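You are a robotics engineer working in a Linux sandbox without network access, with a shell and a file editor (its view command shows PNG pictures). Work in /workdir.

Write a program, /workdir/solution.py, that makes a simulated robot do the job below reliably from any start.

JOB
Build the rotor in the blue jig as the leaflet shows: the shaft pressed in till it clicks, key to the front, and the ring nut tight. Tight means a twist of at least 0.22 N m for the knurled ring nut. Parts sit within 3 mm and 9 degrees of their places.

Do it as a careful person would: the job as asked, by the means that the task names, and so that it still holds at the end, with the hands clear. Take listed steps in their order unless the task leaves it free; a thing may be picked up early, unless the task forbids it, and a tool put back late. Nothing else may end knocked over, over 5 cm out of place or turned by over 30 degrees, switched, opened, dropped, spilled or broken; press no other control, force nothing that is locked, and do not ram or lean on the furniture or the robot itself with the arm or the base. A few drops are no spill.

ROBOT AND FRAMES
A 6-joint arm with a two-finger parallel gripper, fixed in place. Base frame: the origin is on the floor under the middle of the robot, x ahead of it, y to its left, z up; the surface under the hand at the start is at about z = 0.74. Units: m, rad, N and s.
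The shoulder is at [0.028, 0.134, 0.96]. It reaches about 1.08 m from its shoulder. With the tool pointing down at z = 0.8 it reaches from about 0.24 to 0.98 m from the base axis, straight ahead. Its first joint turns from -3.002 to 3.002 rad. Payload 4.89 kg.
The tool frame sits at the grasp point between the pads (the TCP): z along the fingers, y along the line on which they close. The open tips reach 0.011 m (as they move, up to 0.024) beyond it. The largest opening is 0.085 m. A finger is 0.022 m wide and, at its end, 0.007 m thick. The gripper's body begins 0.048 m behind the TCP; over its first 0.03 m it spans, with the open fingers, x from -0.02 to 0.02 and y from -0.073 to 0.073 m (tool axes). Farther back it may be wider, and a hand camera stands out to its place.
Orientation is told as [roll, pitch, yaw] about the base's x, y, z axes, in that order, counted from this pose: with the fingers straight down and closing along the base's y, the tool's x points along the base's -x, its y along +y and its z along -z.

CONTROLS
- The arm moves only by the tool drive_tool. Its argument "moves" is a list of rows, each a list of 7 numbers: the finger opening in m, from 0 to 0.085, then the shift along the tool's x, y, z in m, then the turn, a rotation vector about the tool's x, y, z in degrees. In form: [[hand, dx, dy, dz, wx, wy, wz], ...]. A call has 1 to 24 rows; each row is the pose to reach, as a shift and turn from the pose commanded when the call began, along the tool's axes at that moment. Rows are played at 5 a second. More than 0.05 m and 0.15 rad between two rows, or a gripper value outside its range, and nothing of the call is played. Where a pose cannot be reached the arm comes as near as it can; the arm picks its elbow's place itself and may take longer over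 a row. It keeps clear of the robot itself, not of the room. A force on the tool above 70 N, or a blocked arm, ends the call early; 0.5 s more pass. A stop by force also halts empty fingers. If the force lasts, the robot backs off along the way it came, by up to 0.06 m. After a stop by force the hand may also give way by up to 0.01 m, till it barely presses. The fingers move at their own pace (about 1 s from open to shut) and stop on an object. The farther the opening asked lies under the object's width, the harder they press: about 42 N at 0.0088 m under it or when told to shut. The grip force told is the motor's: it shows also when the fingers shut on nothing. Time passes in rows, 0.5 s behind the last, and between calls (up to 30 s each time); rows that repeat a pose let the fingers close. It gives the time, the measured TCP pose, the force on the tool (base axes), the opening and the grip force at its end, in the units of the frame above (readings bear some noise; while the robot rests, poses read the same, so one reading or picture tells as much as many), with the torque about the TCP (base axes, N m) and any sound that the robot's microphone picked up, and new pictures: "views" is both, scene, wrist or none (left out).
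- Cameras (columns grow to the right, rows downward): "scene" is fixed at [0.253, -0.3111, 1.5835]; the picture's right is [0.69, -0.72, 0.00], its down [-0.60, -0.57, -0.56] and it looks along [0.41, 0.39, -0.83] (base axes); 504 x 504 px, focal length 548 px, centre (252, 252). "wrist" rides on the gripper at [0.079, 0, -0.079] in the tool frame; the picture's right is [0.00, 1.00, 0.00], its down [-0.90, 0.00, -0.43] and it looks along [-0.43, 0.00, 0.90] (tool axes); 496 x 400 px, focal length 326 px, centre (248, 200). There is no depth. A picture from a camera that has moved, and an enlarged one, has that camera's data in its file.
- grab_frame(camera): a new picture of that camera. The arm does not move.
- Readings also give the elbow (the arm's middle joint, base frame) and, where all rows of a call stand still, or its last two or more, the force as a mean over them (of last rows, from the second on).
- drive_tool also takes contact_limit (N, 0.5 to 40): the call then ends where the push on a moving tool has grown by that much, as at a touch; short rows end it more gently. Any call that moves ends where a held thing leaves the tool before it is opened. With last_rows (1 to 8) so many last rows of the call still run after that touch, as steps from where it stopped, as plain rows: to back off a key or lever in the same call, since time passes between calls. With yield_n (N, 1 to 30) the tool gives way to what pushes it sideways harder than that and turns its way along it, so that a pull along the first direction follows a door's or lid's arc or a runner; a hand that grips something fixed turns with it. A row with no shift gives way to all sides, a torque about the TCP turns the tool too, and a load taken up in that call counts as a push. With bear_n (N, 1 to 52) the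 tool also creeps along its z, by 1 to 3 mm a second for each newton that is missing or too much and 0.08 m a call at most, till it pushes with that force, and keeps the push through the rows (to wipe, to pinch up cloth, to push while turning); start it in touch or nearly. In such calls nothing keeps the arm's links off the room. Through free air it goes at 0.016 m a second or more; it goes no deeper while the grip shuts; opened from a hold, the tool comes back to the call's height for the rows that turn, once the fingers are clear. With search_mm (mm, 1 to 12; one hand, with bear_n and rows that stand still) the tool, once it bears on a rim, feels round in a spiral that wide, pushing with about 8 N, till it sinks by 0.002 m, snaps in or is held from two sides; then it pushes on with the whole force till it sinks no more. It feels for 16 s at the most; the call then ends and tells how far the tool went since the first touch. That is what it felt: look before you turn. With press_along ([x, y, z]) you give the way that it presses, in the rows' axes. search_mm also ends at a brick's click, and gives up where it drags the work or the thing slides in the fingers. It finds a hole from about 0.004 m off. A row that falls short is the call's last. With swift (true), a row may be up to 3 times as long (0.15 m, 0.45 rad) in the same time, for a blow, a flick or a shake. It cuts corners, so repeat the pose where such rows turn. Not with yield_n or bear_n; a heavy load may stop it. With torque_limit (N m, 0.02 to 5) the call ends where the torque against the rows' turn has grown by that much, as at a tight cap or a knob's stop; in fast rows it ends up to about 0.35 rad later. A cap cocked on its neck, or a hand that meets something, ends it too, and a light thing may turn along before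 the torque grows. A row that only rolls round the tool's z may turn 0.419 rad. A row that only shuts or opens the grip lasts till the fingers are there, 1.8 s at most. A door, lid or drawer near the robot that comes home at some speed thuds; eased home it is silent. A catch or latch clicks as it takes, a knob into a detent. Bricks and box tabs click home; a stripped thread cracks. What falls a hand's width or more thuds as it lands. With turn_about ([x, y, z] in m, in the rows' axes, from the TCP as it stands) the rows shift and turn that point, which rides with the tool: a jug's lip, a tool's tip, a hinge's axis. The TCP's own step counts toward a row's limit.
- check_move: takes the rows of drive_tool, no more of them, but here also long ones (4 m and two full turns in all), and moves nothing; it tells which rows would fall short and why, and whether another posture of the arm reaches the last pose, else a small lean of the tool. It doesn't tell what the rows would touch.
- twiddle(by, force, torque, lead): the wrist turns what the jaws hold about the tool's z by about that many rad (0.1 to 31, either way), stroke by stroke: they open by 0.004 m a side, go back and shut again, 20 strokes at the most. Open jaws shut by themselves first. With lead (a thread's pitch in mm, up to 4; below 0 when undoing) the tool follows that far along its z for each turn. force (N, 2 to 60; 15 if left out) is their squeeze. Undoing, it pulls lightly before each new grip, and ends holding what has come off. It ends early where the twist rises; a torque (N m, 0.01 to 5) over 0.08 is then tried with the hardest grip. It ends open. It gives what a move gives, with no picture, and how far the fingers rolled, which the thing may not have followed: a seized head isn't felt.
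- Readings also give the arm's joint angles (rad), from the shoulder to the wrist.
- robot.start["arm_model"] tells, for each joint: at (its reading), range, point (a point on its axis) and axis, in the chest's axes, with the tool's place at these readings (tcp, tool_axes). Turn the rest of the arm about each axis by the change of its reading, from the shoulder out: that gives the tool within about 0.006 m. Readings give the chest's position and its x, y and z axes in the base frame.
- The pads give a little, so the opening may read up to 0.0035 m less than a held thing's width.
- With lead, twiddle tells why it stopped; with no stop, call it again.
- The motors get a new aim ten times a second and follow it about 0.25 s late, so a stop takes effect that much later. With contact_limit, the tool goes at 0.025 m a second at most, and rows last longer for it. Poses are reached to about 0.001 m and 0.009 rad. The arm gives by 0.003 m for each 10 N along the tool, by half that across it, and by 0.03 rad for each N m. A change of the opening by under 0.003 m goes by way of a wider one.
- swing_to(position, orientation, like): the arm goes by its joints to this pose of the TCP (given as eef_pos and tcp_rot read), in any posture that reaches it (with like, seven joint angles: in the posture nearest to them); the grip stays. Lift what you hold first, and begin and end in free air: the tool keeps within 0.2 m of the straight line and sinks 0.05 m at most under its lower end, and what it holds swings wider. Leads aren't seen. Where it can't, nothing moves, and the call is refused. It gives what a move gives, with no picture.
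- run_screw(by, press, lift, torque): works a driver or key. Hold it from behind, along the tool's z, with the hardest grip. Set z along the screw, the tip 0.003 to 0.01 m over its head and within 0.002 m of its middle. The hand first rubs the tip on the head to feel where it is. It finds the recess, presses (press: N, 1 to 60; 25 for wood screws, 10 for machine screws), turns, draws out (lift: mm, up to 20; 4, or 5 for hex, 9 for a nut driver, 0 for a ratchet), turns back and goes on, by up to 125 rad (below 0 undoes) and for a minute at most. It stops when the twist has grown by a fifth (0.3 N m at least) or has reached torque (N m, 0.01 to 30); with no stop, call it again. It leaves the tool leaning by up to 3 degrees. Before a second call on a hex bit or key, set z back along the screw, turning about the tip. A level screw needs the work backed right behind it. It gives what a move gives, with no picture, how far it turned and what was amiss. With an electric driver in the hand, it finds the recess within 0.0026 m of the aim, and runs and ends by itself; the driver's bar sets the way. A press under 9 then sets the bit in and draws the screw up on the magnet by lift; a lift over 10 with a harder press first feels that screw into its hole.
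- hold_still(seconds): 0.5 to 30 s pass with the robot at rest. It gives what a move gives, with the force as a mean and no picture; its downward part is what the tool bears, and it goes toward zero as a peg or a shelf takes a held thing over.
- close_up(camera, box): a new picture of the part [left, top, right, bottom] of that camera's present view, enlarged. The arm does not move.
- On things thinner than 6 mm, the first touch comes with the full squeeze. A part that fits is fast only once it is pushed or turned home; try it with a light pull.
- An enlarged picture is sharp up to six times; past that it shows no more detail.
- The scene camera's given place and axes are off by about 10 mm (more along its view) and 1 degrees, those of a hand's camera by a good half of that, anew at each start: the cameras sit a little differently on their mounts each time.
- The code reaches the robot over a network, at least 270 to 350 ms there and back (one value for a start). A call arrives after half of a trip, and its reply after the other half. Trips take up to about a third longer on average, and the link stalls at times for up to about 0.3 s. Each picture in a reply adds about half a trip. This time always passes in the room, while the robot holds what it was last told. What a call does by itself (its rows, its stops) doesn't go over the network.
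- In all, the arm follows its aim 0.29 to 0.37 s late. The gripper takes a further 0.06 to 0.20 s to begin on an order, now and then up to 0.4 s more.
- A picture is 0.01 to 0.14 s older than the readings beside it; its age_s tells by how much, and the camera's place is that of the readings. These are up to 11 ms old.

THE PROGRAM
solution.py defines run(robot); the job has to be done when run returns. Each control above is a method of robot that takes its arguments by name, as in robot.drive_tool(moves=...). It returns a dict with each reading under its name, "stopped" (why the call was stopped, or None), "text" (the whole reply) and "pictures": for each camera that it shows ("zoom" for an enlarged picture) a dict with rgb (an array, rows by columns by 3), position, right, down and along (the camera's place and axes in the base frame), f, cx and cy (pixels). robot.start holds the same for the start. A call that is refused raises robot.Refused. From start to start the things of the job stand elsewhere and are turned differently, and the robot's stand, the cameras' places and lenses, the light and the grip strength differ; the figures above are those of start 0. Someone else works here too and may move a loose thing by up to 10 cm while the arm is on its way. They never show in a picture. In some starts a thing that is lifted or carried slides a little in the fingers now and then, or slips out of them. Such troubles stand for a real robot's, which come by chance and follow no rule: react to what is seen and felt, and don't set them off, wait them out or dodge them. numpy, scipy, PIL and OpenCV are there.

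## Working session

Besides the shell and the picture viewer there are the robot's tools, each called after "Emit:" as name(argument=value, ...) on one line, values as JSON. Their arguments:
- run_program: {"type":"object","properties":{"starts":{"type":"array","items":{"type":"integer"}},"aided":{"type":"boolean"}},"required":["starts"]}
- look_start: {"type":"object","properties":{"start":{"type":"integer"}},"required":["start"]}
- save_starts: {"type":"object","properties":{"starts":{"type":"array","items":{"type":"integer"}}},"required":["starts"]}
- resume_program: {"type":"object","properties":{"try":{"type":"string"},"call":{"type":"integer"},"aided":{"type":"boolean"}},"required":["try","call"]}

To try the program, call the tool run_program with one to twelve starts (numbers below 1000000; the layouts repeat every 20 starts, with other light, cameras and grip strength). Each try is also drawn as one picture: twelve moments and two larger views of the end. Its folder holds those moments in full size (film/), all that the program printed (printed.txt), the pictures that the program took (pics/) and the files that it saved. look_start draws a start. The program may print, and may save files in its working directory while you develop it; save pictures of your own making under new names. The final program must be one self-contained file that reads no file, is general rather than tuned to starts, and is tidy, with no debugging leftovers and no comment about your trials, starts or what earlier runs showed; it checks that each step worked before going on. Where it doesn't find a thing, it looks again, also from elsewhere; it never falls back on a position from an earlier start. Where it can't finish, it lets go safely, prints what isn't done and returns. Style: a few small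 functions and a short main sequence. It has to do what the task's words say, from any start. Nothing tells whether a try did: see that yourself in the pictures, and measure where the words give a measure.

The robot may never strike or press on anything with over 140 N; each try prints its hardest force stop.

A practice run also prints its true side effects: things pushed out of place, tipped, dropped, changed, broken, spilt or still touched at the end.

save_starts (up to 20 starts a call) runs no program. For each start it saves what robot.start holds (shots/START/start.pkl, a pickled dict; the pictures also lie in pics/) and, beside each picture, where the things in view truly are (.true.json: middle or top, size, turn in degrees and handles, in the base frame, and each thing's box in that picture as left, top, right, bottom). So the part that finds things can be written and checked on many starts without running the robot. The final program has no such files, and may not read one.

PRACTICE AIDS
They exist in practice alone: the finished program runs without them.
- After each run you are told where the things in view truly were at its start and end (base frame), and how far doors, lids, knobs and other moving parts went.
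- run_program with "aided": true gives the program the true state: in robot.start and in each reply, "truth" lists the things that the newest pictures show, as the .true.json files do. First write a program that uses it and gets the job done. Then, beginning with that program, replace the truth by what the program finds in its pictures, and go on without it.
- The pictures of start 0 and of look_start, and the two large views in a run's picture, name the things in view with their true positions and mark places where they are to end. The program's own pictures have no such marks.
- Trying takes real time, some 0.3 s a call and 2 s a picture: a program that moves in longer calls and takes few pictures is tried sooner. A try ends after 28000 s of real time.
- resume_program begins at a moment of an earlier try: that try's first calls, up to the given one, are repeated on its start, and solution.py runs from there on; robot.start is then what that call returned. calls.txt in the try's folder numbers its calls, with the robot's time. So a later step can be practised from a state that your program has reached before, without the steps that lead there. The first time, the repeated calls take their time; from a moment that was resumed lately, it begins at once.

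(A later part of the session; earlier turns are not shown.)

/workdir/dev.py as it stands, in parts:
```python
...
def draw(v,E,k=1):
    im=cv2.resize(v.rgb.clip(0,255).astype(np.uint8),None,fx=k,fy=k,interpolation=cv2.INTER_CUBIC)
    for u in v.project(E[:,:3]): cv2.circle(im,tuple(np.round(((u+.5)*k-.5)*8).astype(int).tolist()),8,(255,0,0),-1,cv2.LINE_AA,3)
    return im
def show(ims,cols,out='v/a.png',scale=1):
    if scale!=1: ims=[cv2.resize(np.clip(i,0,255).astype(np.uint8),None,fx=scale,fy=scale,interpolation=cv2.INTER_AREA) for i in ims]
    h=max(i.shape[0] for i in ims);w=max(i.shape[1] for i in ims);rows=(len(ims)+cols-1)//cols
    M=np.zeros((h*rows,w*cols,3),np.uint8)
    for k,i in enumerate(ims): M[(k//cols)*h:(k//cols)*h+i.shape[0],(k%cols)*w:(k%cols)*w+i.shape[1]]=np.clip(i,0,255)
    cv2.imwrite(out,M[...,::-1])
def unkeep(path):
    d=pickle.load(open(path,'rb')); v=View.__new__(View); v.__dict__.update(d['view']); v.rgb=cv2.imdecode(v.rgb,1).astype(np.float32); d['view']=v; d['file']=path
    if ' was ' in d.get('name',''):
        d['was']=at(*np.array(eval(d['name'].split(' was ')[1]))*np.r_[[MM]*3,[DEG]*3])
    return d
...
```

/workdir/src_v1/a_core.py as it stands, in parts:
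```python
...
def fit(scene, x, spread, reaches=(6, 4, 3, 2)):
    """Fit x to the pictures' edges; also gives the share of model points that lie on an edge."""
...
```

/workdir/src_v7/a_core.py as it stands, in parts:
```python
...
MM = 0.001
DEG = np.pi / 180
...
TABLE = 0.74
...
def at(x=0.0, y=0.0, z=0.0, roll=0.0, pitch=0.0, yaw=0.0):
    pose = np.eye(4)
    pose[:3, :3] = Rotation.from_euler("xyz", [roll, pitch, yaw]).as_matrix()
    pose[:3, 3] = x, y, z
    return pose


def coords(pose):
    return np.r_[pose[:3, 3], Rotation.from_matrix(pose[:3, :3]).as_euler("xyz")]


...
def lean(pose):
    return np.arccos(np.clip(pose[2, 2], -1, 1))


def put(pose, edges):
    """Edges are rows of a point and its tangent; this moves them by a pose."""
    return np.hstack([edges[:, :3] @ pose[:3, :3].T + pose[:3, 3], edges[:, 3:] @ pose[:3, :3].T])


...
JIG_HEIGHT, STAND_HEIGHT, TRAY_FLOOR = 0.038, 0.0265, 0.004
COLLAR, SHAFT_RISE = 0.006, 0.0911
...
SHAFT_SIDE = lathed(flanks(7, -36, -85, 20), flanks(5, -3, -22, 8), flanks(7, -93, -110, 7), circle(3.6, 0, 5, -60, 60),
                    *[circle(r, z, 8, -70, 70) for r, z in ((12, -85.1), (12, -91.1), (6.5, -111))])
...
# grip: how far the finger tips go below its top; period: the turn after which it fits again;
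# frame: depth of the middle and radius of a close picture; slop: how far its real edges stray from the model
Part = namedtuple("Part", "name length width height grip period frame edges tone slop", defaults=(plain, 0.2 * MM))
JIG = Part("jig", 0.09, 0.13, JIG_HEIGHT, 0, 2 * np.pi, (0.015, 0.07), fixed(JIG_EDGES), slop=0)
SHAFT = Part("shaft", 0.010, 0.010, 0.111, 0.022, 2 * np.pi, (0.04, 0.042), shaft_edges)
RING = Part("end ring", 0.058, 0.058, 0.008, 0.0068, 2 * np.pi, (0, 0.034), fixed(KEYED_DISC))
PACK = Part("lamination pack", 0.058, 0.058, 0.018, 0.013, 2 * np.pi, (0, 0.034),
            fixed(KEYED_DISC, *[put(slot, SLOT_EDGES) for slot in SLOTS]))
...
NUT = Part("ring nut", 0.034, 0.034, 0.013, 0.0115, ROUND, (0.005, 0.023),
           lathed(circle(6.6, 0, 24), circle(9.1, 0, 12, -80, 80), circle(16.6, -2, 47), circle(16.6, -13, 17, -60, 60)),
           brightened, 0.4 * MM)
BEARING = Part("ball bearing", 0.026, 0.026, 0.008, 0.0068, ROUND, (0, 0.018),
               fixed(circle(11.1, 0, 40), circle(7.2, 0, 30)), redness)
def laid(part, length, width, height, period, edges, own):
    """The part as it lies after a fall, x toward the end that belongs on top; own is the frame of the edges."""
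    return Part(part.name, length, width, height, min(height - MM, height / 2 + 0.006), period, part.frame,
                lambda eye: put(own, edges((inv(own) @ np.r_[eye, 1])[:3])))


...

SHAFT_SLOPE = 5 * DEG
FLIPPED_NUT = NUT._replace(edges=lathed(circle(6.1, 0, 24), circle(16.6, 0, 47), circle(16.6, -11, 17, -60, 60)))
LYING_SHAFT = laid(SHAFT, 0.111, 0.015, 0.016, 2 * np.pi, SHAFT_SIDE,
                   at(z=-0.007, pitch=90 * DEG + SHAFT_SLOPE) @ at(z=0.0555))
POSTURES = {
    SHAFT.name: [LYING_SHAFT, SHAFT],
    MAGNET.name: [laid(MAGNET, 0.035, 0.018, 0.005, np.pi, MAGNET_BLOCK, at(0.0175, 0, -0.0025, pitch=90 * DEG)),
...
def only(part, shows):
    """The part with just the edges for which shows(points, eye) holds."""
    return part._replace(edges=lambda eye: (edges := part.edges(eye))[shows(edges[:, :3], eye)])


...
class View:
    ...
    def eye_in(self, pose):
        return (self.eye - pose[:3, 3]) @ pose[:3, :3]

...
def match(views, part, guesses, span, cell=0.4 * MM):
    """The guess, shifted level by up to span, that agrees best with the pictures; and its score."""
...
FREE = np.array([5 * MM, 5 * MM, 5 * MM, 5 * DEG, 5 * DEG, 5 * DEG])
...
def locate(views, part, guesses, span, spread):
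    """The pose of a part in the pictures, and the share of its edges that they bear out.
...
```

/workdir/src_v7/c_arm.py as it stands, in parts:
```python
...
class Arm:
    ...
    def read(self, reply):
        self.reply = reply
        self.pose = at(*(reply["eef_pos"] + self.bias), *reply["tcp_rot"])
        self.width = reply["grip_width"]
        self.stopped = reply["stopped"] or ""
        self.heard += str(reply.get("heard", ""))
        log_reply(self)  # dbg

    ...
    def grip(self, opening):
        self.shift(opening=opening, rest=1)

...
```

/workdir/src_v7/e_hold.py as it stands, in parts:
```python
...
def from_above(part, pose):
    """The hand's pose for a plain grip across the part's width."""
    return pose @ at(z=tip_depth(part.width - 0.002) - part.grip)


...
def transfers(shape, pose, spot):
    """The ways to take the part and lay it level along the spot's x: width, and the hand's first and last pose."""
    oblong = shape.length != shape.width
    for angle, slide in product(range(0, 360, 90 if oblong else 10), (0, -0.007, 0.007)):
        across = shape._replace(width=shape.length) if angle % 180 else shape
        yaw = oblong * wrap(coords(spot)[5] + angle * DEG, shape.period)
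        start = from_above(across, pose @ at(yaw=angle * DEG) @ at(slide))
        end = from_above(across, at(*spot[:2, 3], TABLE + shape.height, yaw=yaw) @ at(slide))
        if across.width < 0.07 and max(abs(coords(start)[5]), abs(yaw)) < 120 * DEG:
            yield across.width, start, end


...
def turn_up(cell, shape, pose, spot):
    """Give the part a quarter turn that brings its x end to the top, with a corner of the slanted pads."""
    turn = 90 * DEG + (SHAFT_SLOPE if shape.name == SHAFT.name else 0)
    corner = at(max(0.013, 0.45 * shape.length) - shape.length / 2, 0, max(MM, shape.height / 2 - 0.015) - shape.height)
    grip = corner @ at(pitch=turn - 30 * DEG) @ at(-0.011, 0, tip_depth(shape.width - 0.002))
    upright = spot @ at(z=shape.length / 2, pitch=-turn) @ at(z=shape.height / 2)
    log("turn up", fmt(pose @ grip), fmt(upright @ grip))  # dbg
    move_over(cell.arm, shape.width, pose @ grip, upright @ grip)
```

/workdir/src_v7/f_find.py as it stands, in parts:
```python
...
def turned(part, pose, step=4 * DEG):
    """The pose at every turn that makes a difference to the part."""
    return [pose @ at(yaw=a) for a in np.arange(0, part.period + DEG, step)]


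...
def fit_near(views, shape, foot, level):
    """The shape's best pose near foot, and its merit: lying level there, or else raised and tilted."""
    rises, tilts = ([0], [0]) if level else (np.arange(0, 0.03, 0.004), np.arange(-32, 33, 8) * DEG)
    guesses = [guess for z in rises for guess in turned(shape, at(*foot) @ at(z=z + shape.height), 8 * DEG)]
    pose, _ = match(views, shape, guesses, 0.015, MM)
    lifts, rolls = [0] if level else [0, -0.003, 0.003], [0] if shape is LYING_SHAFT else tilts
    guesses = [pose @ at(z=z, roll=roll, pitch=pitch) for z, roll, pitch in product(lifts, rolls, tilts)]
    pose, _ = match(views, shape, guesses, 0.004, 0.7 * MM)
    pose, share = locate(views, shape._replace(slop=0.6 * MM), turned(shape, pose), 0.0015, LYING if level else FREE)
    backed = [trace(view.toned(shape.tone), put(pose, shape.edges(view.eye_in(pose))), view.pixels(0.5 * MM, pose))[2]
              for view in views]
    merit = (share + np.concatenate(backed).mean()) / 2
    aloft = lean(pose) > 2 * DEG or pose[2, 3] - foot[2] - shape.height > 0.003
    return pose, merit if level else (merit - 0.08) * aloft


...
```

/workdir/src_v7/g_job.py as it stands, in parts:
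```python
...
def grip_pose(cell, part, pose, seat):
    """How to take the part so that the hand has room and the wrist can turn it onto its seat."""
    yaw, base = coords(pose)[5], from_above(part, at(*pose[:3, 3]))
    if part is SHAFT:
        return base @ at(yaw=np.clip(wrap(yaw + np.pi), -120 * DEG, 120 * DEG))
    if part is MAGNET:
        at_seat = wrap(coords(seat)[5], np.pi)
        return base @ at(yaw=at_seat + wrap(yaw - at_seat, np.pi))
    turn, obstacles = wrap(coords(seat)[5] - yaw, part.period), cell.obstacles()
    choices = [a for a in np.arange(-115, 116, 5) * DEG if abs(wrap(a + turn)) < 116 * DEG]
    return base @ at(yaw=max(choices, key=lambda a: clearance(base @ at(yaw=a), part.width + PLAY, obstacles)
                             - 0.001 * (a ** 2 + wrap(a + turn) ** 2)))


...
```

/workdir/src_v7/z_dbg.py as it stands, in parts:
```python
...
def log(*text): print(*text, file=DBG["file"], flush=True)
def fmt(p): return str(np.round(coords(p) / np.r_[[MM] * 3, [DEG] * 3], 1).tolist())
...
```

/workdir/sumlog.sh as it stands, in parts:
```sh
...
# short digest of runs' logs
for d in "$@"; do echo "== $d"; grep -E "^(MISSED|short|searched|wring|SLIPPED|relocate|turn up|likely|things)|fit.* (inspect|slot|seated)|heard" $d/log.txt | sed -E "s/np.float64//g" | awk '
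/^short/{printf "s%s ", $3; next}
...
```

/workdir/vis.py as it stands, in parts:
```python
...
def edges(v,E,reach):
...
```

```bash
cd /workdir && for s in 9 17 18 19; do echo "=== $s"; grep -A12 -E "^turn up" runs/027_start$s/log.txt | grep -vE "^fit|^things|^likely|^--" | cut -c1-170 | head -24; done
```

```text
=== 9
turn up [480.6, 219.4, 761.2, -0.0, 65.0, 89.9] [480.6, 195.3, 806.0, -0.0, -30.0, 90.0]
   t=228.3 [481.8, 209.3, 946.0, 0.1, 0.1, 50.0] F[-0.2, 0.0, 0.2] M[0.01, -0.02, -0.01] w=84.6 g=0.0  
   t=233.1 [479.4, 219.8, 944.8, -0.1, 64.8, 89.9] F[0.4, -0.4, -0.7] M[0.01, -0.01, 0.05] w=27.4 g=0.1  
   t=240.4 [480.8, 218.6, 786.0, 0.5, 65.3, 90.4] F[0.2, 0.6, 0.3] M[0.04, -0.01, 0.03] w=27.4 g=0.1  
   t=244.0 [481.0, 220.0, 761.5, -0.1, 64.9, 89.8] F[-0.3, -0.4, -0.2] M[0.02, -0.01, -0.02] w=27.4 g=0.1  
   t=245.9 [480.9, 220.0, 761.5, -0.1, 64.9, 89.8] F[-0.9, -0.7, -0.2] M[-0.02, -0.02, 0.02] w=13.6 g=20.7  
   t=251.3 [479.5, 194.7, 944.3, 0.0, -29.9, 89.8] F[0.0, 0.2, -0.8] M[-0.05, 0.0, 0.02] w=13.6 g=20.5  
   t=257.0 [481.3, 194.5, 827.4, -0.2, -30.3, 89.9] F[0.5, 0.3, -1.9] M[-0.01, -0.03, -0.02] w=13.6 g=20.6  
   t=260.6 [481.3, 195.6, 806.6, -0.2, -30.3, 90.4] F[0.4, 1.1, 0.2] M[0.01, -0.01, -0.03] w=13.6 g=20.9 stopped in row 13: the force on the tool changed by as much as wa
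   t=262.2 [481.3, 195.7, 806.7, 0.0, -29.9, 90.3] F[-0.3, -0.3, 0.4] M[0.04, -0.03, -0.01] w=27.4 g=0.1  
   t=263.8 [481.0, 195.9, 914.0, 0.0, -29.8, 90.3] F[0.3, 0.1, -0.5] M[-0.01, -0.02, 0.0] w=27.4 g=0.1  
   t=267.5 [480.6, 202.9, 915.5, 0.3, -14.2, 16.7] F[-0.5, 0.5, -0.4] M[0.01, -0.01, 0.01] w=85.0 g=0.0  
   t=270.9 [480.7, 209.5, 915.5, 0.3, 0.2, -50.0] F[0.0, 0.8, -0.1] M[0.01, -0.01, -0.04] w=85.0 g=0.1  
turn up [480.5, 221.3, 761.2, -0.0, 65.0, 89.7] [480.6, 195.3, 806.0, -0.0, -30.0, 90.0]
   t=519.8 [480.8, 210.3, 944.7, 0.1, -0.2, 50.2] F[-0.8, -0.6, -0.4] M[0.01, 0.0, -0.01] w=84.7 g=0.0  
   t=524.6 [480.6, 221.0, 945.5, 0.4, 65.1, 90.2] F[1.2, 0.1, 0.2] M[-0.03, -0.01, -0.01] w=26.9 g=0.0  
   t=532.0 [480.0, 220.2, 786.4, 0.5, 65.1, 90.2] F[-0.3, -0.3, -0.9] M[0.04, 0.0, -0.01] w=26.9 g=0.0  
   t=535.6 [480.8, 221.9, 760.7, 0.4, 65.1, 90.1] F[0.1, -0.8, -0.1] M[-0.01, 0.0, -0.01] w=26.9 g=0.0  
   t=537.5 [480.9, 222.0, 760.5, -0.6, 64.9, 89.2] F[0.8, 0.9, 0.6] M[0.02, 0.0, 0.0] w=14.2 g=20.6  
   t=542.9 [481.2, 196.3, 945.3, 0.2, -30.2, 89.3] F[-1.2, 0.6, -1.0] M[0.0, 0.0, -0.03] w=14.2 g=21.0  
   t=548.7 [481.0, 195.3, 828.8, -0.2, -29.9, 90.1] F[-0.1, -0.2, -1.7] M[-0.01, 0.0, 0.01] w=14.2 g=20.9  
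   t=552.3 [480.7, 196.2, 806.3, -0.2, -29.9, 89.6] F[-0.6, 0.4, 0.5] M[0.02, 0.0, 0.0] w=14.2 g=20.7 stopped in row 14: the force on the tool changed by as much as was a
   t=554.1 [480.7, 196.2, 806.3, -0.2, -29.9, 89.6] F[0.0, -0.4, 0.6] M[0.0, 0.02, 0.0] w=27.2 g=0.1  
   t=555.8 [480.6, 197.3, 915.2, -0.2, -29.9, 89.6] F[-0.3, -0.2, 0.0] M[0.03, -0.02, 0.0] w=27.2 g=0.0  
=== 17
turn up [361.1, -21.3, 761.2, -0.0, 65.0, -89.4] [359.2, 3.8, 806.0, 0.0, -30.0, -90.0]
   t=265.4 [356.8, -11.9, 945.4, 0.0, 0.0, 49.9] F[-0.2, 0.2, 0.3] M[0.03, 0.05, 0.04] w=85.2 g=0.0  
   t=270.1 [360.4, -15.2, 944.8, 0.1, 34.0, -22.9] F[-1.0, 0.9, 0.3] M[0.01, 0.03, -0.02] w=27.0 g=0.2  
   t=273.7 [362.8, -19.0, 945.3, -0.4, 65.1, -89.8] F[0.1, 0.3, -0.2] M[-0.01, -0.02, -0.01] w=27.0 g=0.1  
   t=281.0 [359.8, -21.0, 785.7, 0.7, 65.1, -88.7] F[0.5, 0.4, -0.4] M[-0.01, 0.0, -0.02] w=27.0 g=0.1  
   t=284.6 [362.7, -22.6, 761.4, 0.3, 64.7, -89.1] F[0.0, 0.7, -0.5] M[-0.04, -0.02, 0.0] w=27.0 g=0.1  
   t=286.6 [362.7, -22.6, 761.4, -0.8, 64.8, -90.1] F[0.0, -0.9, -0.6] M[0.03, 0.02, -0.05] w=13.7 g=23.8  
   t=292.0 [359.2, 4.6, 945.4, 0.4, -30.2, -90.6] F[0.0, -0.1, -0.1] M[0.04, 0.02, -0.01] w=13.7 g=23.5  
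   t=297.7 [361.1, 4.6, 827.6, -0.2, -30.1, -90.3] F[-0.1, -0.5, -1.6] M[0.02, -0.04, 0.0] w=13.7 g=24.2  
   t=301.2 [360.6, 3.0, 807.4, -0.1, -30.0, -90.4] F[1.0, 0.1, 0.5] M[0.01, -0.01, 0.02] w=13.7 g=23.5 stopped in row 13: the force on the tool changed by as much as was 
   t=302.9 [360.5, 2.0, 807.4, -0.1, -30.0, -90.4] F[0.6, 0.3, 0.3] M[-0.02, -0.01, -0.02] w=27.1 g=0.0  
   t=304.5 [361.0, 2.0, 913.4, 0.3, -30.0, -90.3] F[-0.4, -0.5, 0.2] M[-0.01, 0.0, -0.02] w=27.1 g=0.0  
   t=307.9 [358.1, -8.7, 916.9, -0.3, 0.0, -50.0] F[0.1, -0.6, 0.4] M[0.04, 0.02, 0.0] w=85.2 g=0.1  
turn up [358.6, -22.8, 761.2, -0.0, 65.0, -89.1] [359.2, 3.8, 806.0, 0.0, -30.0, -90.0]
   t=555.4 [358.1, -9.8, 945.4, -0.2, 0.2, 49.8] F[0.2, -0.3, -0.6] M[0.02, 0.0, 0.01] w=85.0 g=0.1  
   t=560.0 [358.5, -17.4, 944.4, -0.3, 34.1, -22.7] F[0.1, -0.1, -0.1] M[-0.02, 0.01, 0.04] w=27.1 g=0.0  
   t=563.6 [359.6, -23.3, 944.7, -0.0, 65.0, -89.2] F[-0.5, 0.4, 0.1] M[-0.04, 0.0, -0.01] w=27.1 g=0.0  
   t=571.0 [357.6, -22.5, 786.7, -0.0, 65.0, -89.2] F[0.4, 0.2, -0.3] M[0.0, -0.01, 0.03] w=27.1 g=0.1  
   t=574.5 [359.4, -22.7, 760.4, -0.0, 65.0, -89.2] F[0.2, -0.2, 0.6] M[-0.02, -0.02, 0.0] w=27.1 g=0.1  
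   t=576.3 [359.4, -22.7, 760.5, -0.0, 64.9, -88.7] F[-0.3, -0.6, 0.6] M[0.01, 0.02, 0.02] w=14.0 g=23.5  
   t=581.6 [360.2, 2.2, 946.0, -0.3, -29.9, -90.0] F[0.1, 0.3, -0.9] M[0.03, -0.02, 0.0] w=14.0 g=23.8  
   t=587.4 [359.9, 3.4, 827.2, -0.5, -30.4, -89.9] F[-0.4, -0.5, -0.5] M[-0.01, 0.0, -0.01] w=14.0 g=23.8  
   t=590.8 [361.2, 2.0, 806.1, -0.4, -30.1, -90.0] F[1.1, 0.4, 0.9] M[-0.02, 0.03, 0.01] w=14.0 g=23.7 stopped in row 13: the force on the tool changed by as much as was 
   t=592.4 [361.2, 2.0, 806.1, -0.4, -30.1, -90.0] F[-1.0, 0.3, -0.4] M[0.01, -0.02, 0.03] w=27.3 g=0.0  
=== 18
=== 19
turn up [429.7, -382.4, 761.2, 0.0, 65.0, -89.0] [430.8, -355.1, 806.0, 0.0, -30.0, -90.0]
   t=220.8 [430.8, -369.8, 944.9, -0.1, 0.1, 50.0] F[0.1, -0.1, -1.0] M[0.03, -0.02, 0.0] w=84.7 g=0.1  
   t=225.4 [430.4, -376.4, 945.5, -0.1, 33.8, -22.7] F[0.4, 0.2, 0.6] M[0.0, 0.03, 0.01] w=26.2 g=0.1  
   t=228.9 [429.6, -382.4, 944.9, 0.4, 65.0, -88.9] F[-0.5, 0.1, 0.2] M[-0.01, 0.02, 0.0] w=26.8 g=0.1  
   t=236.2 [429.0, -382.3, 786.4, -0.8, 65.0, -89.4] F[-0.3, 0.2, -0.8] M[-0.03, -0.02, 0.02] w=26.3 g=0.0  
   t=239.8 [430.3, -382.0, 761.6, 0.3, 65.1, -88.8] F[0.1, -0.8, 0.1] M[0.0, 0.0, -0.01] w=26.3 g=0.1  
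   t=241.6 [430.4, -382.1, 760.7, 0.3, 65.1, -88.8] F[-0.8, -0.5, -0.2] M[0.0, -0.02, 0.0] w=15.5 g=19.7  
   t=246.9 [430.6, -355.5, 946.0, 0.3, -30.1, -90.0] F[0.9, -0.2, -1.5] M[0.02, 0.01, 0.01] w=14.3 g=20.1  
   t=252.7 [431.5, -355.1, 826.4, 0.3, -30.0, -90.0] F[0.2, 0.8, -0.7] M[0.03, 0.02, 0.0] w=14.3 g=19.5  
   t=256.2 [431.5, -355.3, 805.9, -0.4, -29.6, -89.6] F[1.2, 0.1, 0.4] M[0.02, 0.0, -0.03] w=14.3 g=19.7 stopped in row 13: the force on the tool changed by as much as wa
   t=258.0 [431.5, -355.3, 806.0, -0.4, -29.6, -89.6] F[0.3, -0.6, 0.0] M[-0.02, 0.01, -0.02] w=27.2 g=0.1  
   t=259.5 [430.4, -355.5, 915.2, -0.4, -29.6, -89.6] F[0.5, -0.1, 0.4] M[0.02, 0.01, 0.02] w=27.2 g=0.1  
   t=263.6 [431.4, -369.7, 914.8, 0.1, -0.3, -50.0] F[-0.1, 0.0, -0.2] M[0.01, -0.01, 0.05] w=85.3 g=0.0  
```

```bash
cd /workdir && grep -E "^(SLIPPED|relocate|turn up|MISSED|short|grip|at mouth|fit.* (seated|find|near|held))|left the tool" runs/027_start19/log.txt | sed -E "s/np.float64//g" | cut -c1-215 | sed -n '9,34p'; echo; grep -E "^(SLIPPED|relocate|turn up|MISSED|short|grip|likely|fit.* inspect.*posture 0)|left the tool" runs/027_start18/log.txt | sed -E "s/np.float64//g" | cut -c1-215 | head -24
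```

```text
fit014 find shaft: [665.1, 52.1, 857.6, 0.0, 0.0, -42.0] share 0.25 TRUE [577.0, -11.0, 749.0] top 771 yaw -66.0 tilt 95
fit015 find shaft: [666.9, 79.9, 857.6, -0.0, 0.0, 130.5] share 0.34 TRUE [577.0, -11.0, 749.0] top 771 yaw -66.0 tilt 95
fit016 find shaft: [651.2, 75.1, 857.6, 0.0, 0.0, 125.9] share 0.31 TRUE [577.0, -11.0, 749.0] top 771 yaw -66.0 tilt 95
fit017 find shaft: [666.1, 50.0, 857.6, 0.0, -0.0, -36.3] share 0.19 TRUE [577.0, -11.0, 749.0] top 771 yaw -66.0 tilt 95
fit018 find shaft: [667.0, 80.0, 857.6, -0.0, -0.0, 125.0] share 0.29 TRUE [577.0, -11.0, 749.0] top 771 yaw -66.0 tilt 95
relocate 0.0077 0.015 [577.8, -11.0, 766.2, -0.0, -0.0, 29.4] [430.8, -369.3, 766.2, 0.0, 0.0, 90.0]
turn up [429.7, -382.4, 761.2, 0.0, 65.0, -89.0] [430.8, -355.1, 806.0, 0.0, -30.0, -90.0]
fit023 find shaft: [431.7, -369.5, 851.0, -0.0, 0.0, -91.5] share 0.75 TRUE [431.0, -370.0, 796.0] top 851 yaw 31.0 tilt 0
fit024 find shaft: [431.3, -369.8, 851.0, -0.0, -0.0, -59.4] share 0.90 TRUE [431.0, -370.0, 796.0] top 851 yaw 31.0 tilt 0
grip [431.3, -369.8, 853.2, 0.0, 0.0, 120.0] clearance 0.015
fit025 near shaft: [431.6, -369.5, 851.0, 0.0, -0.0, -59.2] share 0.91 TRUE [431.0, -370.0, 796.0] top 851 yaw 31.0 tilt 0
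fit026 seated shaft [-2.7, 1.3, 0.4, 0.0, 0.0, 1.2]: [583.5, -110.6, 869.4, 0.0, 0.0, -178.6] share 0.06 TRUE [431.0, -370.0, 796.0] top 851 yaw 31.0 tilt 0
fit027 seated shaft [-1.4, -2.9, 11.9, -0.0, 0.0, -10.2]: [582.2, -106.4, 880.9, 0.0, 0.0, 170.0] share 0.09 TRUE [431.0, -370.0, 796.0] top 851 yaw 31.0 tilt 0
fit028 find shaft: [651.0, 75.6, 857.6, 0.0, 0.0, 130.8] share 0.35 TRUE [431.0, -370.0, 796.0] top 851 yaw 31.0 tilt 0
fit029 find shaft: [665.3, 52.0, 857.6, -0.0, -0.0, -43.3] share 0.26 TRUE [431.0, -370.0, 796.0] top 851 yaw 31.0 tilt 0
fit030 find shaft: [665.6, 80.4, 857.6, 0.0, -0.0, 120.8] share 0.32 TRUE [431.0, -370.0, 796.0] top 851 yaw 31.0 tilt 0
fit031 find shaft: [651.2, 75.4, 857.6, -0.0, -0.0, 128.6] share 0.33 TRUE [431.0, -370.0, 796.0] top 851 yaw 31.0 tilt 0
fit032 find shaft: [665.8, 50.6, 857.6, 0.0, -0.0, -46.5] share 0.18 TRUE [431.0, -370.0, 796.0] top 851 yaw 31.0 tilt 0
fit033 find shaft: [669.2, 81.6, 857.6, -0.0, 0.0, 131.3] share 0.32 TRUE [431.0, -370.0, 796.0] top 851 yaw 31.0 tilt 0
fit036 find shaft: [431.6, -369.6, 851.0, -0.0, -0.0, -146.4] share 0.73 TRUE [431.0, -370.0, 796.0] top 851 yaw 31.0 tilt 0
fit037 find shaft: [431.5, -369.3, 851.0, 0.0, -0.0, -59.4] share 0.88 TRUE [431.0, -370.0, 796.0] top 851 yaw 31.0 tilt 0
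grip [431.5, -369.3, 853.2, 0.0, 0.0, 120.0] clearance 0.015
fit038 near shaft: [431.6, -369.6, 851.0, 0.0, -0.0, -59.3] share 0.88 TRUE [431.0, -370.0, 796.0] top 851 yaw 31.0 tilt 0
fit039 seated shaft [-2.5, 2.9, 0.1, -0.0, 0.0, 1.7]: [583.3, -112.1, 869.1, 0.0, 0.0, -178.1] share 0.13 TRUE [431.0, -370.0, 796.0] top 851 yaw 31.0 tilt 0
fit040 seated shaft [-1.2, 2.1, 11.8, -0.0, 0.0, 5.0]: [582.0, -111.4, 880.9, 0.0, 0.0, -174.8] share 0.07 TRUE [431.0, -370.0, 796.0] top 851 yaw 31.0 tilt 0
fit041 find shaft: [650.3, 76.0, 857.6, 0.0, 0.0, 136.1] share 0.32 TRUE [431.0, -370.0, 796.0] top 851 yaw 31.0 tilt 0

grip [709.8, 210.1, 859.8, 0.0, 0.0, 40.9] clearance 0.015
   t=69.0 [628.3, 40.3, 897.8, -0.2, -0.2, 0.3] F[-0.1, 0.1, -0.1] M[-0.02, -0.02, -0.02] w=21.9 g=0.1 the held thing left the tool (INJECTED at row 9 of 11) 
SLIPPED shaft
likely [[521.0, 25.0], [686.0, -264.0], [673.0, -85.0], [548.0, 410.0], [596.0, 39.0], [502.0, 45.0], [678.0, -127.0], [756.0, -111.0], [502.0, 16.0]]
fit025 inspect shaft level=True posture 0 of [0.91, 0.5]: [519.1, 25.6, 756.0, 0.0, -0.0, -116.3] share 0.91 TRUE [519.0, 26.0, 749.0] top 770 yaw -17.0 tilt 95
relocate -0.001 0.015 [519.1, 25.6, 766.2, -0.0, 0.0, 63.7] [459.5, -140.1, 766.2, 0.0, 0.0, 90.0]
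MISSED
fit026 inspect shaft level=True posture 0 of [0.82, 0.44]: [522.3, 24.2, 756.0, 0.0, -0.0, -116.4] share 0.82 TRUE [522.0, 24.0, 749.0] top 768 yaw -4.0 tilt 95
fit027 inspect shaft level=False posture 0 of [0.82, 0.44, 0.77, 0.44]: [522.3, 24.2, 756.0, 0.0, -0.0, -116.4] share 0.82 TRUE [522.0, 24.0, 749.0] top 768 yaw -4.0 tilt 95
relocate -0.0023 0.015 [525.4, 30.5, 766.2, -0.0, 0.0, 63.6] [459.5, -133.1, 766.2, 0.0, 0.0, 90.0]
MISSED
fit028 inspect shaft level=True posture 0 of [0.96, 0.49]: [517.9, 26.3, 756.0, 0.0, -0.0, -113.9] share 0.96 TRUE [518.0, 27.0, 749.0] top 771 yaw -18.0 tilt 95
relocate -0.0028 0.015 [520.7, 32.7, 766.2, -0.0, 0.0, 66.1] [459.5, -133.1, 766.2, 0.0, 0.0, 90.0]
MISSED
fit029 inspect shaft level=True posture 0 of [0.96, 0.43]: [518.7, 25.7, 756.0, -0.0, -0.0, -114.4] share 0.96 TRUE [519.0, 26.0, 749.0] top 770 yaw -17.0 tilt 95
relocate -0.0029 0.015 [515.8, 19.4, 766.2, 0.0, 0.0, 65.6] [459.5, -147.1, 766.2, 0.0, 0.0, 90.0]
MISSED
fit030 inspect shaft level=True posture 0 of [0.95, 0.42]: [518.8, 25.7, 756.0, -0.0, -0.0, -114.4] share 0.95 TRUE [519.0, 26.0, 749.0] top 770 yaw -17.0 tilt 95
relocate -0.0207 0.015 [518.8, 25.7, 766.2, 0.0, 0.0, 65.6] [459.5, -140.1, 766.2, 0.0, 0.0, 90.0]
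MISSED
fit031 inspect shaft level=True posture 0 of [0.94, 0.43]: [518.8, 26.0, 756.0, -0.0, -0.0, -114.4] share 0.94 TRUE [519.0, 26.0, 749.0] top 770 yaw -17.0 tilt 95
relocate -0.0229 0.015 [515.9, 19.6, 766.2, 0.0, 0.0, 65.6] [459.5, -147.1, 766.2, 0.0, 0.0, 90.0]
MISSED
fit032 inspect shaft level=True posture 0 of [0.95, 0.44]: [518.9, 25.8, 756.0, -0.0, -0.0, -114.4] share 0.95 TRUE [519.0, 26.0, 749.0] top 770 yaw -17.0 tilt 95
```

```bash
cd /workdir && grep -A7 -E "^fit025 near shaft" runs/027_start19/log.txt | cut -c1-220; grep -A8 -E "^relocate -0.001 " runs/027_start18/log.txt | cut -c1-200; cat > t80.py <<'E'
from dev import *
ims=[]
for run,n in [('027_start18',25),('027_start18',30)]:
    a=unkeep(f'runs/{run}/fit{n:03d}.pkl'); ims.append(draw(a['view'],a['edges']))
for run,s,k in [('027_start14',5,1),('027_start14',6,1),('027_start8',7,1)]:
    ims.append(unkeep(f'runs/{run}/survey{s:02d}_{k}.pkl')['view'].rgb)
a=unkeep('runs/027_start8/fit028.pkl'); ims.append(draw(a['view'],a['edges']))
show(ims,3)
E
python3 t80.py
```

```text
fit025 near shaft: [431.6, -369.5, 851.0, 0.0, -0.0, -59.2] share 0.91 TRUE [431.0, -370.0, 796.0] top 851 yaw 31.0 tilt 0
   t=289.6 [434.5, -367.6, 901.2, 0.8, 0.3, 116.4] F[1.1, 0.1, -0.5] M[-0.01, 0.0, -0.01] w=21.6 g=0.1  {'out of reach, approached as far as the arm can': 'row 4 (row 4: joint 6 at its end (1 is at the shoulder); short b
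   t=294.7 [581.0, -108.7, 914.5, 0.3, 0.4, 0.2] F[0.1, -0.4, 0.3] M[0.0, -0.01, -0.02] w=21.6 g=0.1  
fit026 seated shaft [-2.7, 1.3, 0.4, 0.0, 0.0, 1.2]: [583.5, -110.6, 869.4, 0.0, 0.0, -178.6] share 0.06 TRUE [431.0, -370.0, 796.0] top 851 yaw 31.0 tilt 0
fit027 seated shaft [-1.4, -2.9, 11.9, -0.0, 0.0, -10.2]: [582.2, -106.4, 880.9, 0.0, 0.0, 170.0] share 0.09 TRUE [431.0, -370.0, 796.0] top 851 yaw 31.0 tilt 0
   t=298.2 [580.5, -108.3, 1076.6, 0.1, 0.0, 0.2] F[-0.1, 0.3, 0.2] M[-0.01, 0.0, 0.0] w=21.6 g=0.0  
   t=302.0 [633.5, 140.4, 1075.9, 0.2, 25.0, 0.0] F[-0.3, -1.1, 0.5] M[-0.01, 0.02, 0.0] w=85.1 g=0.1  
   t=305.7 [633.3, -138.6, 1075.5, -0.1, 25.4, -0.2] F[0.1, 0.4, 0.7] M[0.01, 0.03, -0.02] w=85.1 g=0.0  
relocate -0.001 0.015 [519.1, 25.6, 766.2, -0.0, 0.0, 63.7] [459.5, -140.1, 766.2, 0.0, 0.0, 90.0]
   t=222.0 [520.4, 24.4, 944.8, 0.2, 0.1, 50.1] F[0.9, -0.4, -0.2] M[0.03, -0.01, -0.01] w=85.4 g=0.0  
   t=225.1 [519.8, 24.2, 944.8, 0.3, 0.1, 63.9] F[-0.3, 0.5, 0.0] M[0.01, 0.0, -0.01] w=27.8 g=0.0  
   t=232.3 [520.1, 26.0, 791.6, -0.0, -0.1, 63.9] F[0.7, -0.1, -0.3] M[-0.04, 0.04, -0.01] w=27.8 g=0.0  
   t=234.7 [519.6, 25.4, 781.6, -0.0, -0.1, 63.9] F[-0.5, 0.2, 0.9] M[-0.02, 0.01, 0.0] w=27.8 g=0.1 stopped in row 8: the force on the tool changed by as much as was asked; the commanded pos 
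   t=236.8 [519.6, 25.4, 781.6, -0.0, -0.1, 63.9] F[-0.6, -0.3, -0.6] M[0.01, 0.01, 0.02] w=0.0 g=32.9  
   t=238.8 [519.5, 25.5, 781.7, -0.0, -0.1, 63.9] F[0.2, -0.3, 0.0] M[0.06, 0.01, 0.04] w=27.0 g=0.1  
MISSED
   t=240.5 [517.3, 25.5, 914.0, -0.2, -0.1, 63.9] F[0.2, 0.2, 0.5] M[0.01, 0.01, -0.02] w=27.0 g=0.1  
```

View /workdir/v/a.png

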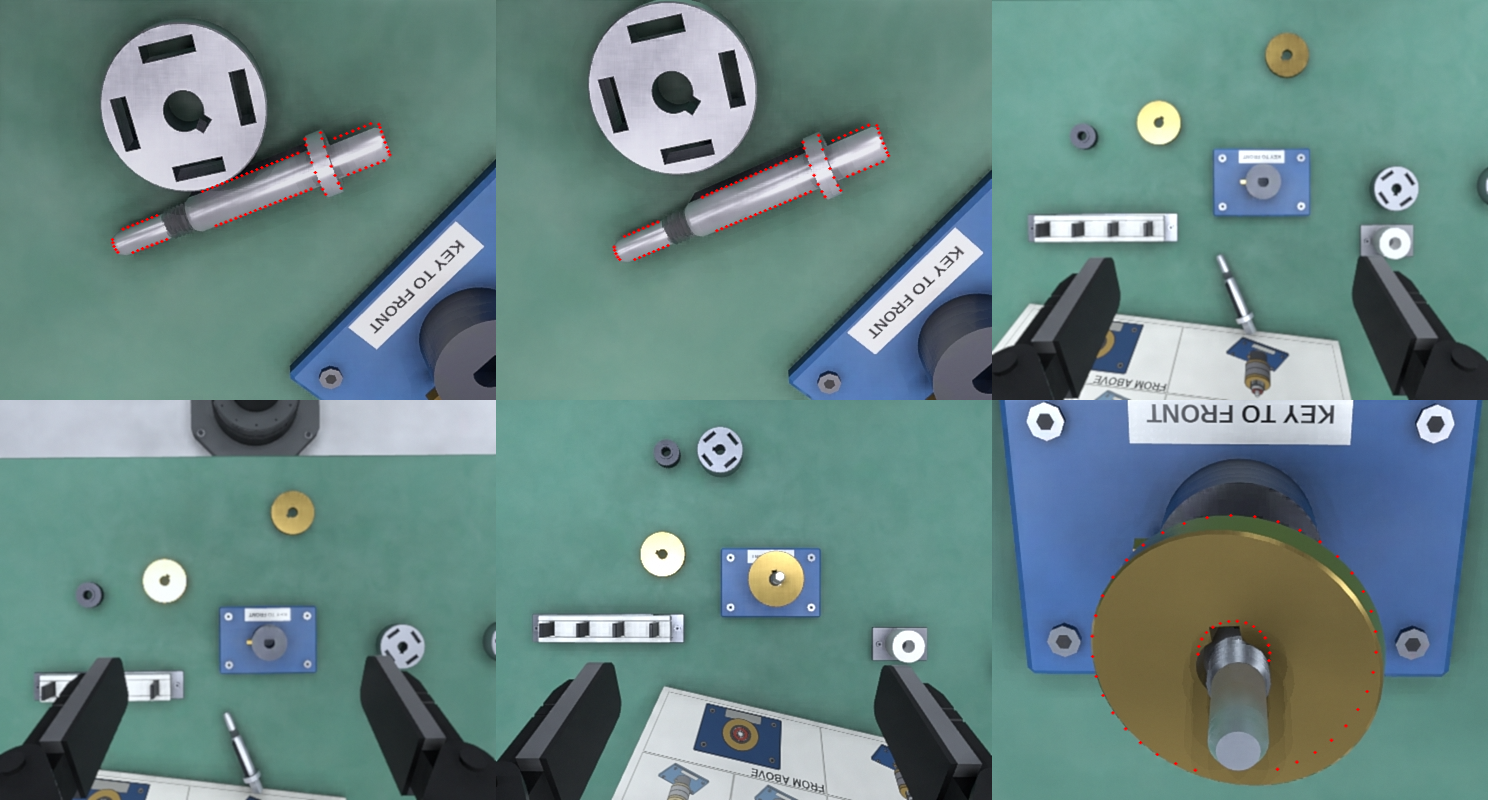

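```bash
cd /workdir && python3 - <<'E'
def sub(path, a, b):
    s=open(path).read(); assert s.count(a)==1,(path,a,s.count(a)); open(path,'w').write(s.replace(a,b))
a='src/a_core.py'
sub(a,'''# frame: depth of the middle and radius of a close picture; slop: how far its real edges stray from the model
Part = namedtuple("Part", "name length width height grip period frame edges tone slop", defaults=(plain, 0.2 * MM))''',
'''# frame: depth of the middle and radius of a close picture; slop: how far its real edges stray from the model;
# tipped: the turn that sets it upright if it lies otherwise
Part = namedtuple("Part", "name length width height grip period frame edges tone slop tipped",
                  defaults=(plain, 0.2 * MM, 90 * DEG))''')
sub(a,'''                lambda eye: put(own, edges((inv(own) @ np.r_[eye, 1])[:3])))''',
'''                lambda eye: put(own, edges((inv(own) @ np.r_[eye, 1])[:3])), tipped=lean(own))''')
sub(a,'''SHAFT_SLOPE = 5 * DEG
''','')
sub(a,'''LYING_SHAFT = laid(SHAFT, 0.111, 0.015, 0.016, 2 * np.pi, SHAFT_SIDE,
                   at(z=-0.007, pitch=90 * DEG + SHAFT_SLOPE) @ at(z=0.0555))
POSTURES = {
    SHAFT.name: [LYING_SHAFT, SHAFT],''','''# a fallen shaft rests on its collar and either its tip or its key
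LYING_SHAFTS = [laid(SHAFT, 0.111, 0.015, height, 2 * np.pi, SHAFT_SIDE, at(z=-0.007, pitch=pitch * DEG) @ at(z=0.0555))
                for height, pitch in ((0.016, 95), (0.0172, 93))]
POSTURES = {
    SHAFT.name: [*LYING_SHAFTS, SHAFT],''')
f='src/f_find.py'
sub(f,"[0] if shape is LYING_SHAFT else tilts","[0] if shape in LYING_SHAFTS else tilts")
e='src/e_hold.py'
sub(e,'''    turn = 90 * DEG + (SHAFT_SLOPE if shape.name == SHAFT.name else 0)
''','')
sub(e,"at(pitch=turn - 30 * DEG)","at(pitch=shape.tipped - 30 * DEG)")
sub(e,"pitch=-turn)","pitch=-shape.tipped)")
E
cat > t81.py <<'E'
from dev import *
import re
for f in sorted(glob.glob('runs/02[1-7]_start*/log.txt')):
    run=f.split('/')[1]; n=0
    for l in open(f):
        m=re.match(r'fit(\d+) inspect shaft level=True posture 0 of \[(?:np.float64\()?([\d.]+)',l)
        if m and float(m[2])>0.8 and n<3:
            n+=1; k=int(m[1])
            a=unkeep(f'runs/{run}/fit{k:03d}.pkl'); b=unkeep(f'runs/{run}/side{k:03d}.pkl'); views=[a['view'],b['view']]
            fits=[fit_near(views,s,b['foot'],True) for s in LYING_SHAFTS]
            free,sh=locate(views,LYING_SHAFTS[0]._replace(slop=0.6*MM),[fits[0][0]],0.0015,FREE)
            print(run,k,[round(float(x[1]),2) for x in fits],'free z %.1f pitch %.1f'%(free[2,3]*1000,coords(free)[4]/DEG),l.strip().split('tilt')[-1] if 'TRUE' in l else '')
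E
python3 t81.py
```

```text
021_start31 25 [0.85, 0.98] free z 757.0 pitch -1.7 
021_start31 27 [0.98, 0.96] free z 756.2 pitch -0.5 
021_start31 119 [0.89, 0.98] free z 757.4 pitch -1.8 
027_start10 25 [0.96, 0.91] free z 756.0 pitch -0.6  95
027_start10 26 [0.99, 0.93] free z 756.3 pitch -0.4  95
027_start10 27 [0.98, 0.89] free z 755.2 pitch -0.1  95
027_start12 19 [0.95, 0.89] free z 756.8 pitch -0.3  95
027_start12 20 [0.97, 0.96] free z 756.3 pitch -0.5  95
027_start15 27 [0.98, 0.95] free z 756.6 pitch -0.4  95
027_start15 28 [0.97, 0.95] free z 756.2 pitch -0.6  95
027_start15 53 [0.96, 0.92] free z 756.5 pitch -0.4  95
027_start17 25 [0.96, 0.98] free z 757.5 pitch -1.9  93
027_start17 26 [0.93, 0.97] free z 756.8 pitch -2.2  93
027_start17 48 [0.93, 0.97] free z 757.1 pitch -2.1  93
027_start18 25 [0.91, 0.89] free z 756.7 pitch -1.0  95
027_start18 26 [0.82, 0.82] free z 756.3 pitch -0.7  95
027_start18 28 [0.96, 0.94] free z 756.3 pitch -0.7  95
027_start19 19 [0.97, 0.94] free z 756.8 pitch -0.3  95
027_start19 20 [0.98, 0.95] free z 756.5 pitch -0.6  95
027_start9 21 [0.91, 0.95] free z 756.9 pitch -2.9  93
027_start9 43 [0.94, 0.98] free z 756.8 pitch -1.9  93
027_start9 44 [0.93, 0.98] free z 757.1 pitch -2.0  93
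```

```bash
cd /workdir && python3 - <<'E'
def sub(path, a, b):
    s=open(path).read(); assert s.count(a)==1,(path,a,s.count(a)); open(path,'w').write(s.replace(a,b))
e='src/e_hold.py'
sub(e,'''    for angle, slide in product(range(0, 360, 90 if oblong else 10), (0, -0.007, 0.007)):
        across = shape._replace(width=shape.length) if angle % 180 else shape
''','''    slides = (0, -0.016, 0.016, -0.047, 0.047) if shape in LYING_SHAFTS else (0, -0.007, 0.007)
    for angle, slide in product(range(0, 360, 90 if oblong else 10), slides):
        across = shape._replace(width=shape.length) if angle % 180 else shape
''')
E
sed -n '/^def transfers/,/^def turn_up/p' src/e_hold.py
```

```text
def transfers(shape, pose, spot):
    """The ways to take the part and lay it level along the spot's x: width, and the hand's first and last pose."""
    oblong = shape.length != shape.width
    slides = (0, -0.016, 0.016, -0.047, 0.047) if shape in LYING_SHAFTS else (0, -0.007, 0.007)
    for angle, slide in product(range(0, 360, 90 if oblong else 10), slides):
        across = shape._replace(width=shape.length) if angle % 180 else shape
        yaw = oblong * wrap(coords(spot)[5] + angle * DEG, shape.period)
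        start = from_above(across, pose @ at(yaw=angle * DEG) @ at(slide))
        end = from_above(across, at(*spot[:2, 3], TABLE + shape.height, yaw=yaw) @ at(slide))
        if across.width < 0.07 and max(abs(coords(start)[5]), abs(yaw)) < 120 * DEG:
            yield across.width, start, end


def relocate(cell, shape, pose, spot):
    """Move the part to the spot, by the roomiest grip that has not missed before; where it lies then."""
    obstacles = cell.obstacles()
    inside = (obstacles[:, :2] - pose[:2, 3]) @ pose[:2, :2] / (np.array([shape.length, shape.width]) / 2 + 0.005)
    obstacles = obstacles[norm(inside, ord=3, axis=1) > 1]

    def merit(transfer):
        width, start, _ = transfer
        misses = sum(abs(start[:3, 0] @ grip[:3, 0]) > 0.8 and norm((start - grip)[:3, 3]) < 0.005
                     for grip in cell.missed_grips)
        return (clearance(start, width + PLAY, obstacles) - 0.02 * misses - 0.001 * coords(start)[5] ** 2
                - 0.1 * abs(width - shape.width) - 0.4 * abs((inv(start) @ pose)[0, 3]))

    width, start, end = max(transfers(shape, pose, spot), key=merit)
    log("relocate", round(merit((width, start, end)), 4), width, fmt(start), fmt(end))  # dbg
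    if move_over(cell.arm, width, start, end):
        return spot[:2, 3]
    log("MISSED")  # dbg
    cell.missed_grips.append(start)
    return pose[:2, 3]


def turn_up(cell, shape, pose, spot):
```

```bash
cd /workdir && python3 - <<'E'
def sub(path, a, b):
    s=open(path).read(); assert s.count(a)==1,(path,a,s.count(a)); open(path,'w').write(s.replace(a,b))
e='src/e_hold.py'
sub(e,'''        start = from_above(across, pose @ at(yaw=angle * DEG) @ at(slide))
''','''        grip = at(yaw=angle * DEG) @ at(slide)
        start = from_above(across, pose @ grip)
''')
sub(e,"if across.width < 0.07 and max(","if across.width < 0.07 and grip[0, 3] < 0.02 and max(")
sub(e,"- 0.4 * abs((inv(start) @ pose)[0, 3]))","- 0.033 * abs((inv(start) @ pose)[0, 3]) ** 0.5)")
g='src/g_job.py'
sub(g,"-120 * DEG, 120 * DEG))","-105 * DEG, 105 * DEG))")
E
cat > t82.py <<'E'
from dev import *
import re
# all 'seated' second-stage fits for rings / packs / nuts / bearings
rows=[]
for f in sorted(glob.glob('runs/02[1-7]_start*/log.txt')):
    run=f.split('/')[1]; prev=None
    for l in open(f):
        m=re.match(r'fit(\d+) seated (end ring|lamination pack|ring nut|ball bearing) (\[.*?\]): (\[.*?\]) share ([\d.]+)(.*)',l)
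        if m:
            k=int(m[1])
            if prev==k-1: rows.append((run,k,m[2],eval(m[3]),eval(m[4]),float(m[5]),m[6]))
            prev=k
pickle.dump(rows,open('caught_rows.pkl','wb'))
print(len(rows))
for r in rows:
    if r[5]>0.33: print(r[0],r[1],r[2],r[3],r[5],r[6][:70])
E
python3 t82.py
```

```text
65
021_start29 58 end ring [0.4, -0.1, -7.0, -0.0, -0.0, 35.8] 0.79 
021_start30 49 end ring [-0.1, 0.0, -7.2, -0.0, -0.0, 1.8] 0.95 
021_start34 44 end ring [-1.2, 0.1, -5.7, 0.0, 0.0, -39.1] 0.35 
021_start35 16 end ring [2.0, -0.2, 0.4, -0.0, -0.0, -1.6] 0.44 
022_start43 16 end ring [2.1, -0.2, -0.0, -0.0, 0.0, 3.5] 0.37 
022_start44 25 lamination pack [-0.2, 0.2, 42.1, 0.0, -0.0, -47.6] 0.77 
022_start44 28 lamination pack [-3.6, -0.8, 18.5, 0.0, -0.0, -49.3] 0.79 
024_start57 17 end ring [1.1, -0.3, -2.3, -0.0, 0.0, 2.5] 0.43 
026_start1 16 end ring [-0.2, -0.1, -7.1, -0.0, 0.0, 1.2] 0.38  TRUE [527.0, 4.0, 744.0] top 748 yaw -11.0 tilt 0
026_start7 16 end ring [0.9, 0.1, -4.1, -0.0, -0.0, -0.3] 0.48  TRUE [650.0, 192.0, 744.0] top 748 yaw -59.0 tilt 0
027_start11 20 end ring [2.6, -0.0, 2.3, -0.0, -0.0, -1.8] 0.4  TRUE [646.0, -60.0, 754.0] top 758 yaw -99.0 tilt 0
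027_start12 47 end ring [0.1, -0.1, -5.5, 0.0, 0.0, -0.6] 0.41  TRUE [416.0, -173.0, 744.0] top 748 yaw -54.0 tilt 0
027_start13 20 end ring [2.1, -0.3, -0.4, 0.0, 0.0, -2.0] 0.44  TRUE [546.0, 88.0, 744.0] top 748 yaw -20.0 tilt 0
027_start15 64 end ring [1.4, -0.3, -1.2, 0.0, 0.0, -1.4] 0.39  TRUE [680.0, 74.0, 753.0] top 769 yaw -50.0 tilt 18
027_start16 20 end ring [0.1, -0.0, -1.1, 0.0, 0.0, 1.6] 0.34  TRUE [536.0, 14.0, 744.0] top 748 yaw 19.0 tilt 0
027_start16 24 end ring [1.5, 0.2, 3.3, 0.0, 0.0, 0.8] 0.34  TRUE [534.0, 14.0, 744.0] top 748 yaw 19.0 tilt 0
027_start8 20 end ring [-0.4, -0.0, -7.6, -0.0, -0.0, -1.5] 0.46  TRUE [543.0, -51.0, 744.0] top 748 yaw -19.0 tilt 0
027_start8 24 end ring [-0.1, 0.0, -6.8, -0.0, -0.0, -1.4] 0.44  TRUE [543.0, -51.0, 744.0] top 748 yaw -19.0 tilt 0
027_start8 28 end ring [0.2, 0.9, 40.3, 0.0, 0.0, 168.0] 0.44  TRUE [580.0, 90.0, 834.0] top 847 yaw -82.0 tilt 14
027_start8 32 end ring [0.0, 1.0, 40.3, 0.0, -0.0, -156.0] 0.37  TRUE [580.0, 90.0, 834.0] top 847 yaw -82.0 tilt 14
```

```bash
cd /workdir && cat > t83.py <<'E'
from dev import *
from multiprocessing import Pool
rows=pickle.load(open('caught_rows.pkl','rb'))
P={p.name:p for p in (RING,PACK,NUT,BEARING)}
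CAUGHT=np.array([2*MM,2*MM,5*MM,5*DEG,5*DEG,5*DEG])
def one(r):
    run,k,name,rel,ab,sh,true=r
    d=unkeep(f'runs/{run}/fit{k:03d}.pkl'); view=d['view']; part=P[name]
    seat=d['pose']@inv(at(*np.array(rel)*np.r_[[MM]*3,[DEG]*3]))
    seat=at(*seat[:3,3],yaw=coords(seat)[5])
    model=only(part,beside_shaft)
    room=TABLE+JIG_HEIGHT+SHAFT_RISE+part.height+0.006-seat[2,3]-0.02
    t=time.time()
    tilts=np.arange(-18,19,6)*DEG
    caught=[at(z=z)@seat@at(roll=a,pitch=b) for z in np.arange(0,max(room,MM),0.003) for a,b in product(tilts,tilts)]
    pose,_=match([view],model,caught,0.003)
    out=[]
    for _ in range(2):
        pose,share=locate([view],model,turned(part,pose),MM,FREE); out.append(round(float(share),2))
    return run,k,name,sh,out,fmt(inv(seat)@pose),round(time.time()-t,1),true[:60],draw(view,put(pose,model.edges(view.eye_in(pose))))
with Pool(8) as p: res=p.map(one,rows)
ims=[]
for r in res:
    if max(r[4])>0.45 or r[3]>0.6:
        print(*r[:-1])
        if max(r[4])>0.55: ims.append(r[-1])
show(ims,4,scale=0.7)
E
python3 t83.py
```

```text
021_start29 58 end ring 0.79 [0.97, 0.97] [0.4, -0.1, -7.0, -0.2, -0.1, 0.5] 3.3 
021_start30 49 end ring 0.95 [0.94, 0.95] [-0.2, 0.0, -7.3, -0.3, 0.4, 1.6] 2.2 
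021_start34 44 end ring 0.35 [0.95, 0.95] [0.4, -0.1, -6.9, 0.1, 0.0, -0.3] 3.3 
022_start44 25 lamination pack 0.77 [0.34, 0.76] [-0.1, 0.2, 42.2, 0.2, -0.2, -47.6] 6.0 
022_start44 28 lamination pack 0.79 [0.94, 0.94] [-3.2, -0.8, 19.2, 1.8, -0.9, -49.2] 6.7 
023_start47 32 lamination pack 0.2 [0.44, 0.95] [-0.1, 0.2, -17.3, -0.1, -0.3, 0.7] 7.2 
023_start51 24 lamination pack 0.19 [0.42, 0.95] [0.0, 0.1, -17.2, 0.0, -0.1, -0.6] 3.2 
023_start52 24 lamination pack 0.17 [0.42, 0.97] [0.3, -0.1, -17.1, -0.3, -0.2, 0.4] 4.3 
024_start60 24 lamination pack 0.25 [0.34, 0.47] [3.4, 0.3, -6.6, 10.3, -2.8, -0.9] 6.6 
024_start63 24 lamination pack 0.18 [0.3, 0.49] [2.6, 0.3, -7.3, 11.5, 1.0, -0.0] 5.0 
024_start74 16 end ring 0.33 [0.31, 0.51] [2.4, 0.6, 1.4, 26.3, 9.8, -3.9] 7.0 
027_start12 47 end ring 0.41 [0.51, 0.46] [1.2, 0.1, -1.7, 3.1, 7.2, -2.0] 3.8  TRUE [416.0, -173.0, 744.0] top 748 yaw -54.0 tilt 0
027_start8 28 end ring 0.44 [0.75, 0.77] [0.5, 1.0, 48.5, 9.7, 9.7, 172.5] 2.0  TRUE [580.0, 90.0, 834.0] top 847 yaw -82.0 tilt 14
027_start8 32 end ring 0.37 [0.83, 0.83] [0.8, 1.2, 48.6, 10.3, 8.5, 172.3] 2.9  TRUE [580.0, 90.0, 834.0] top 847 yaw -82.0 tilt 14
```

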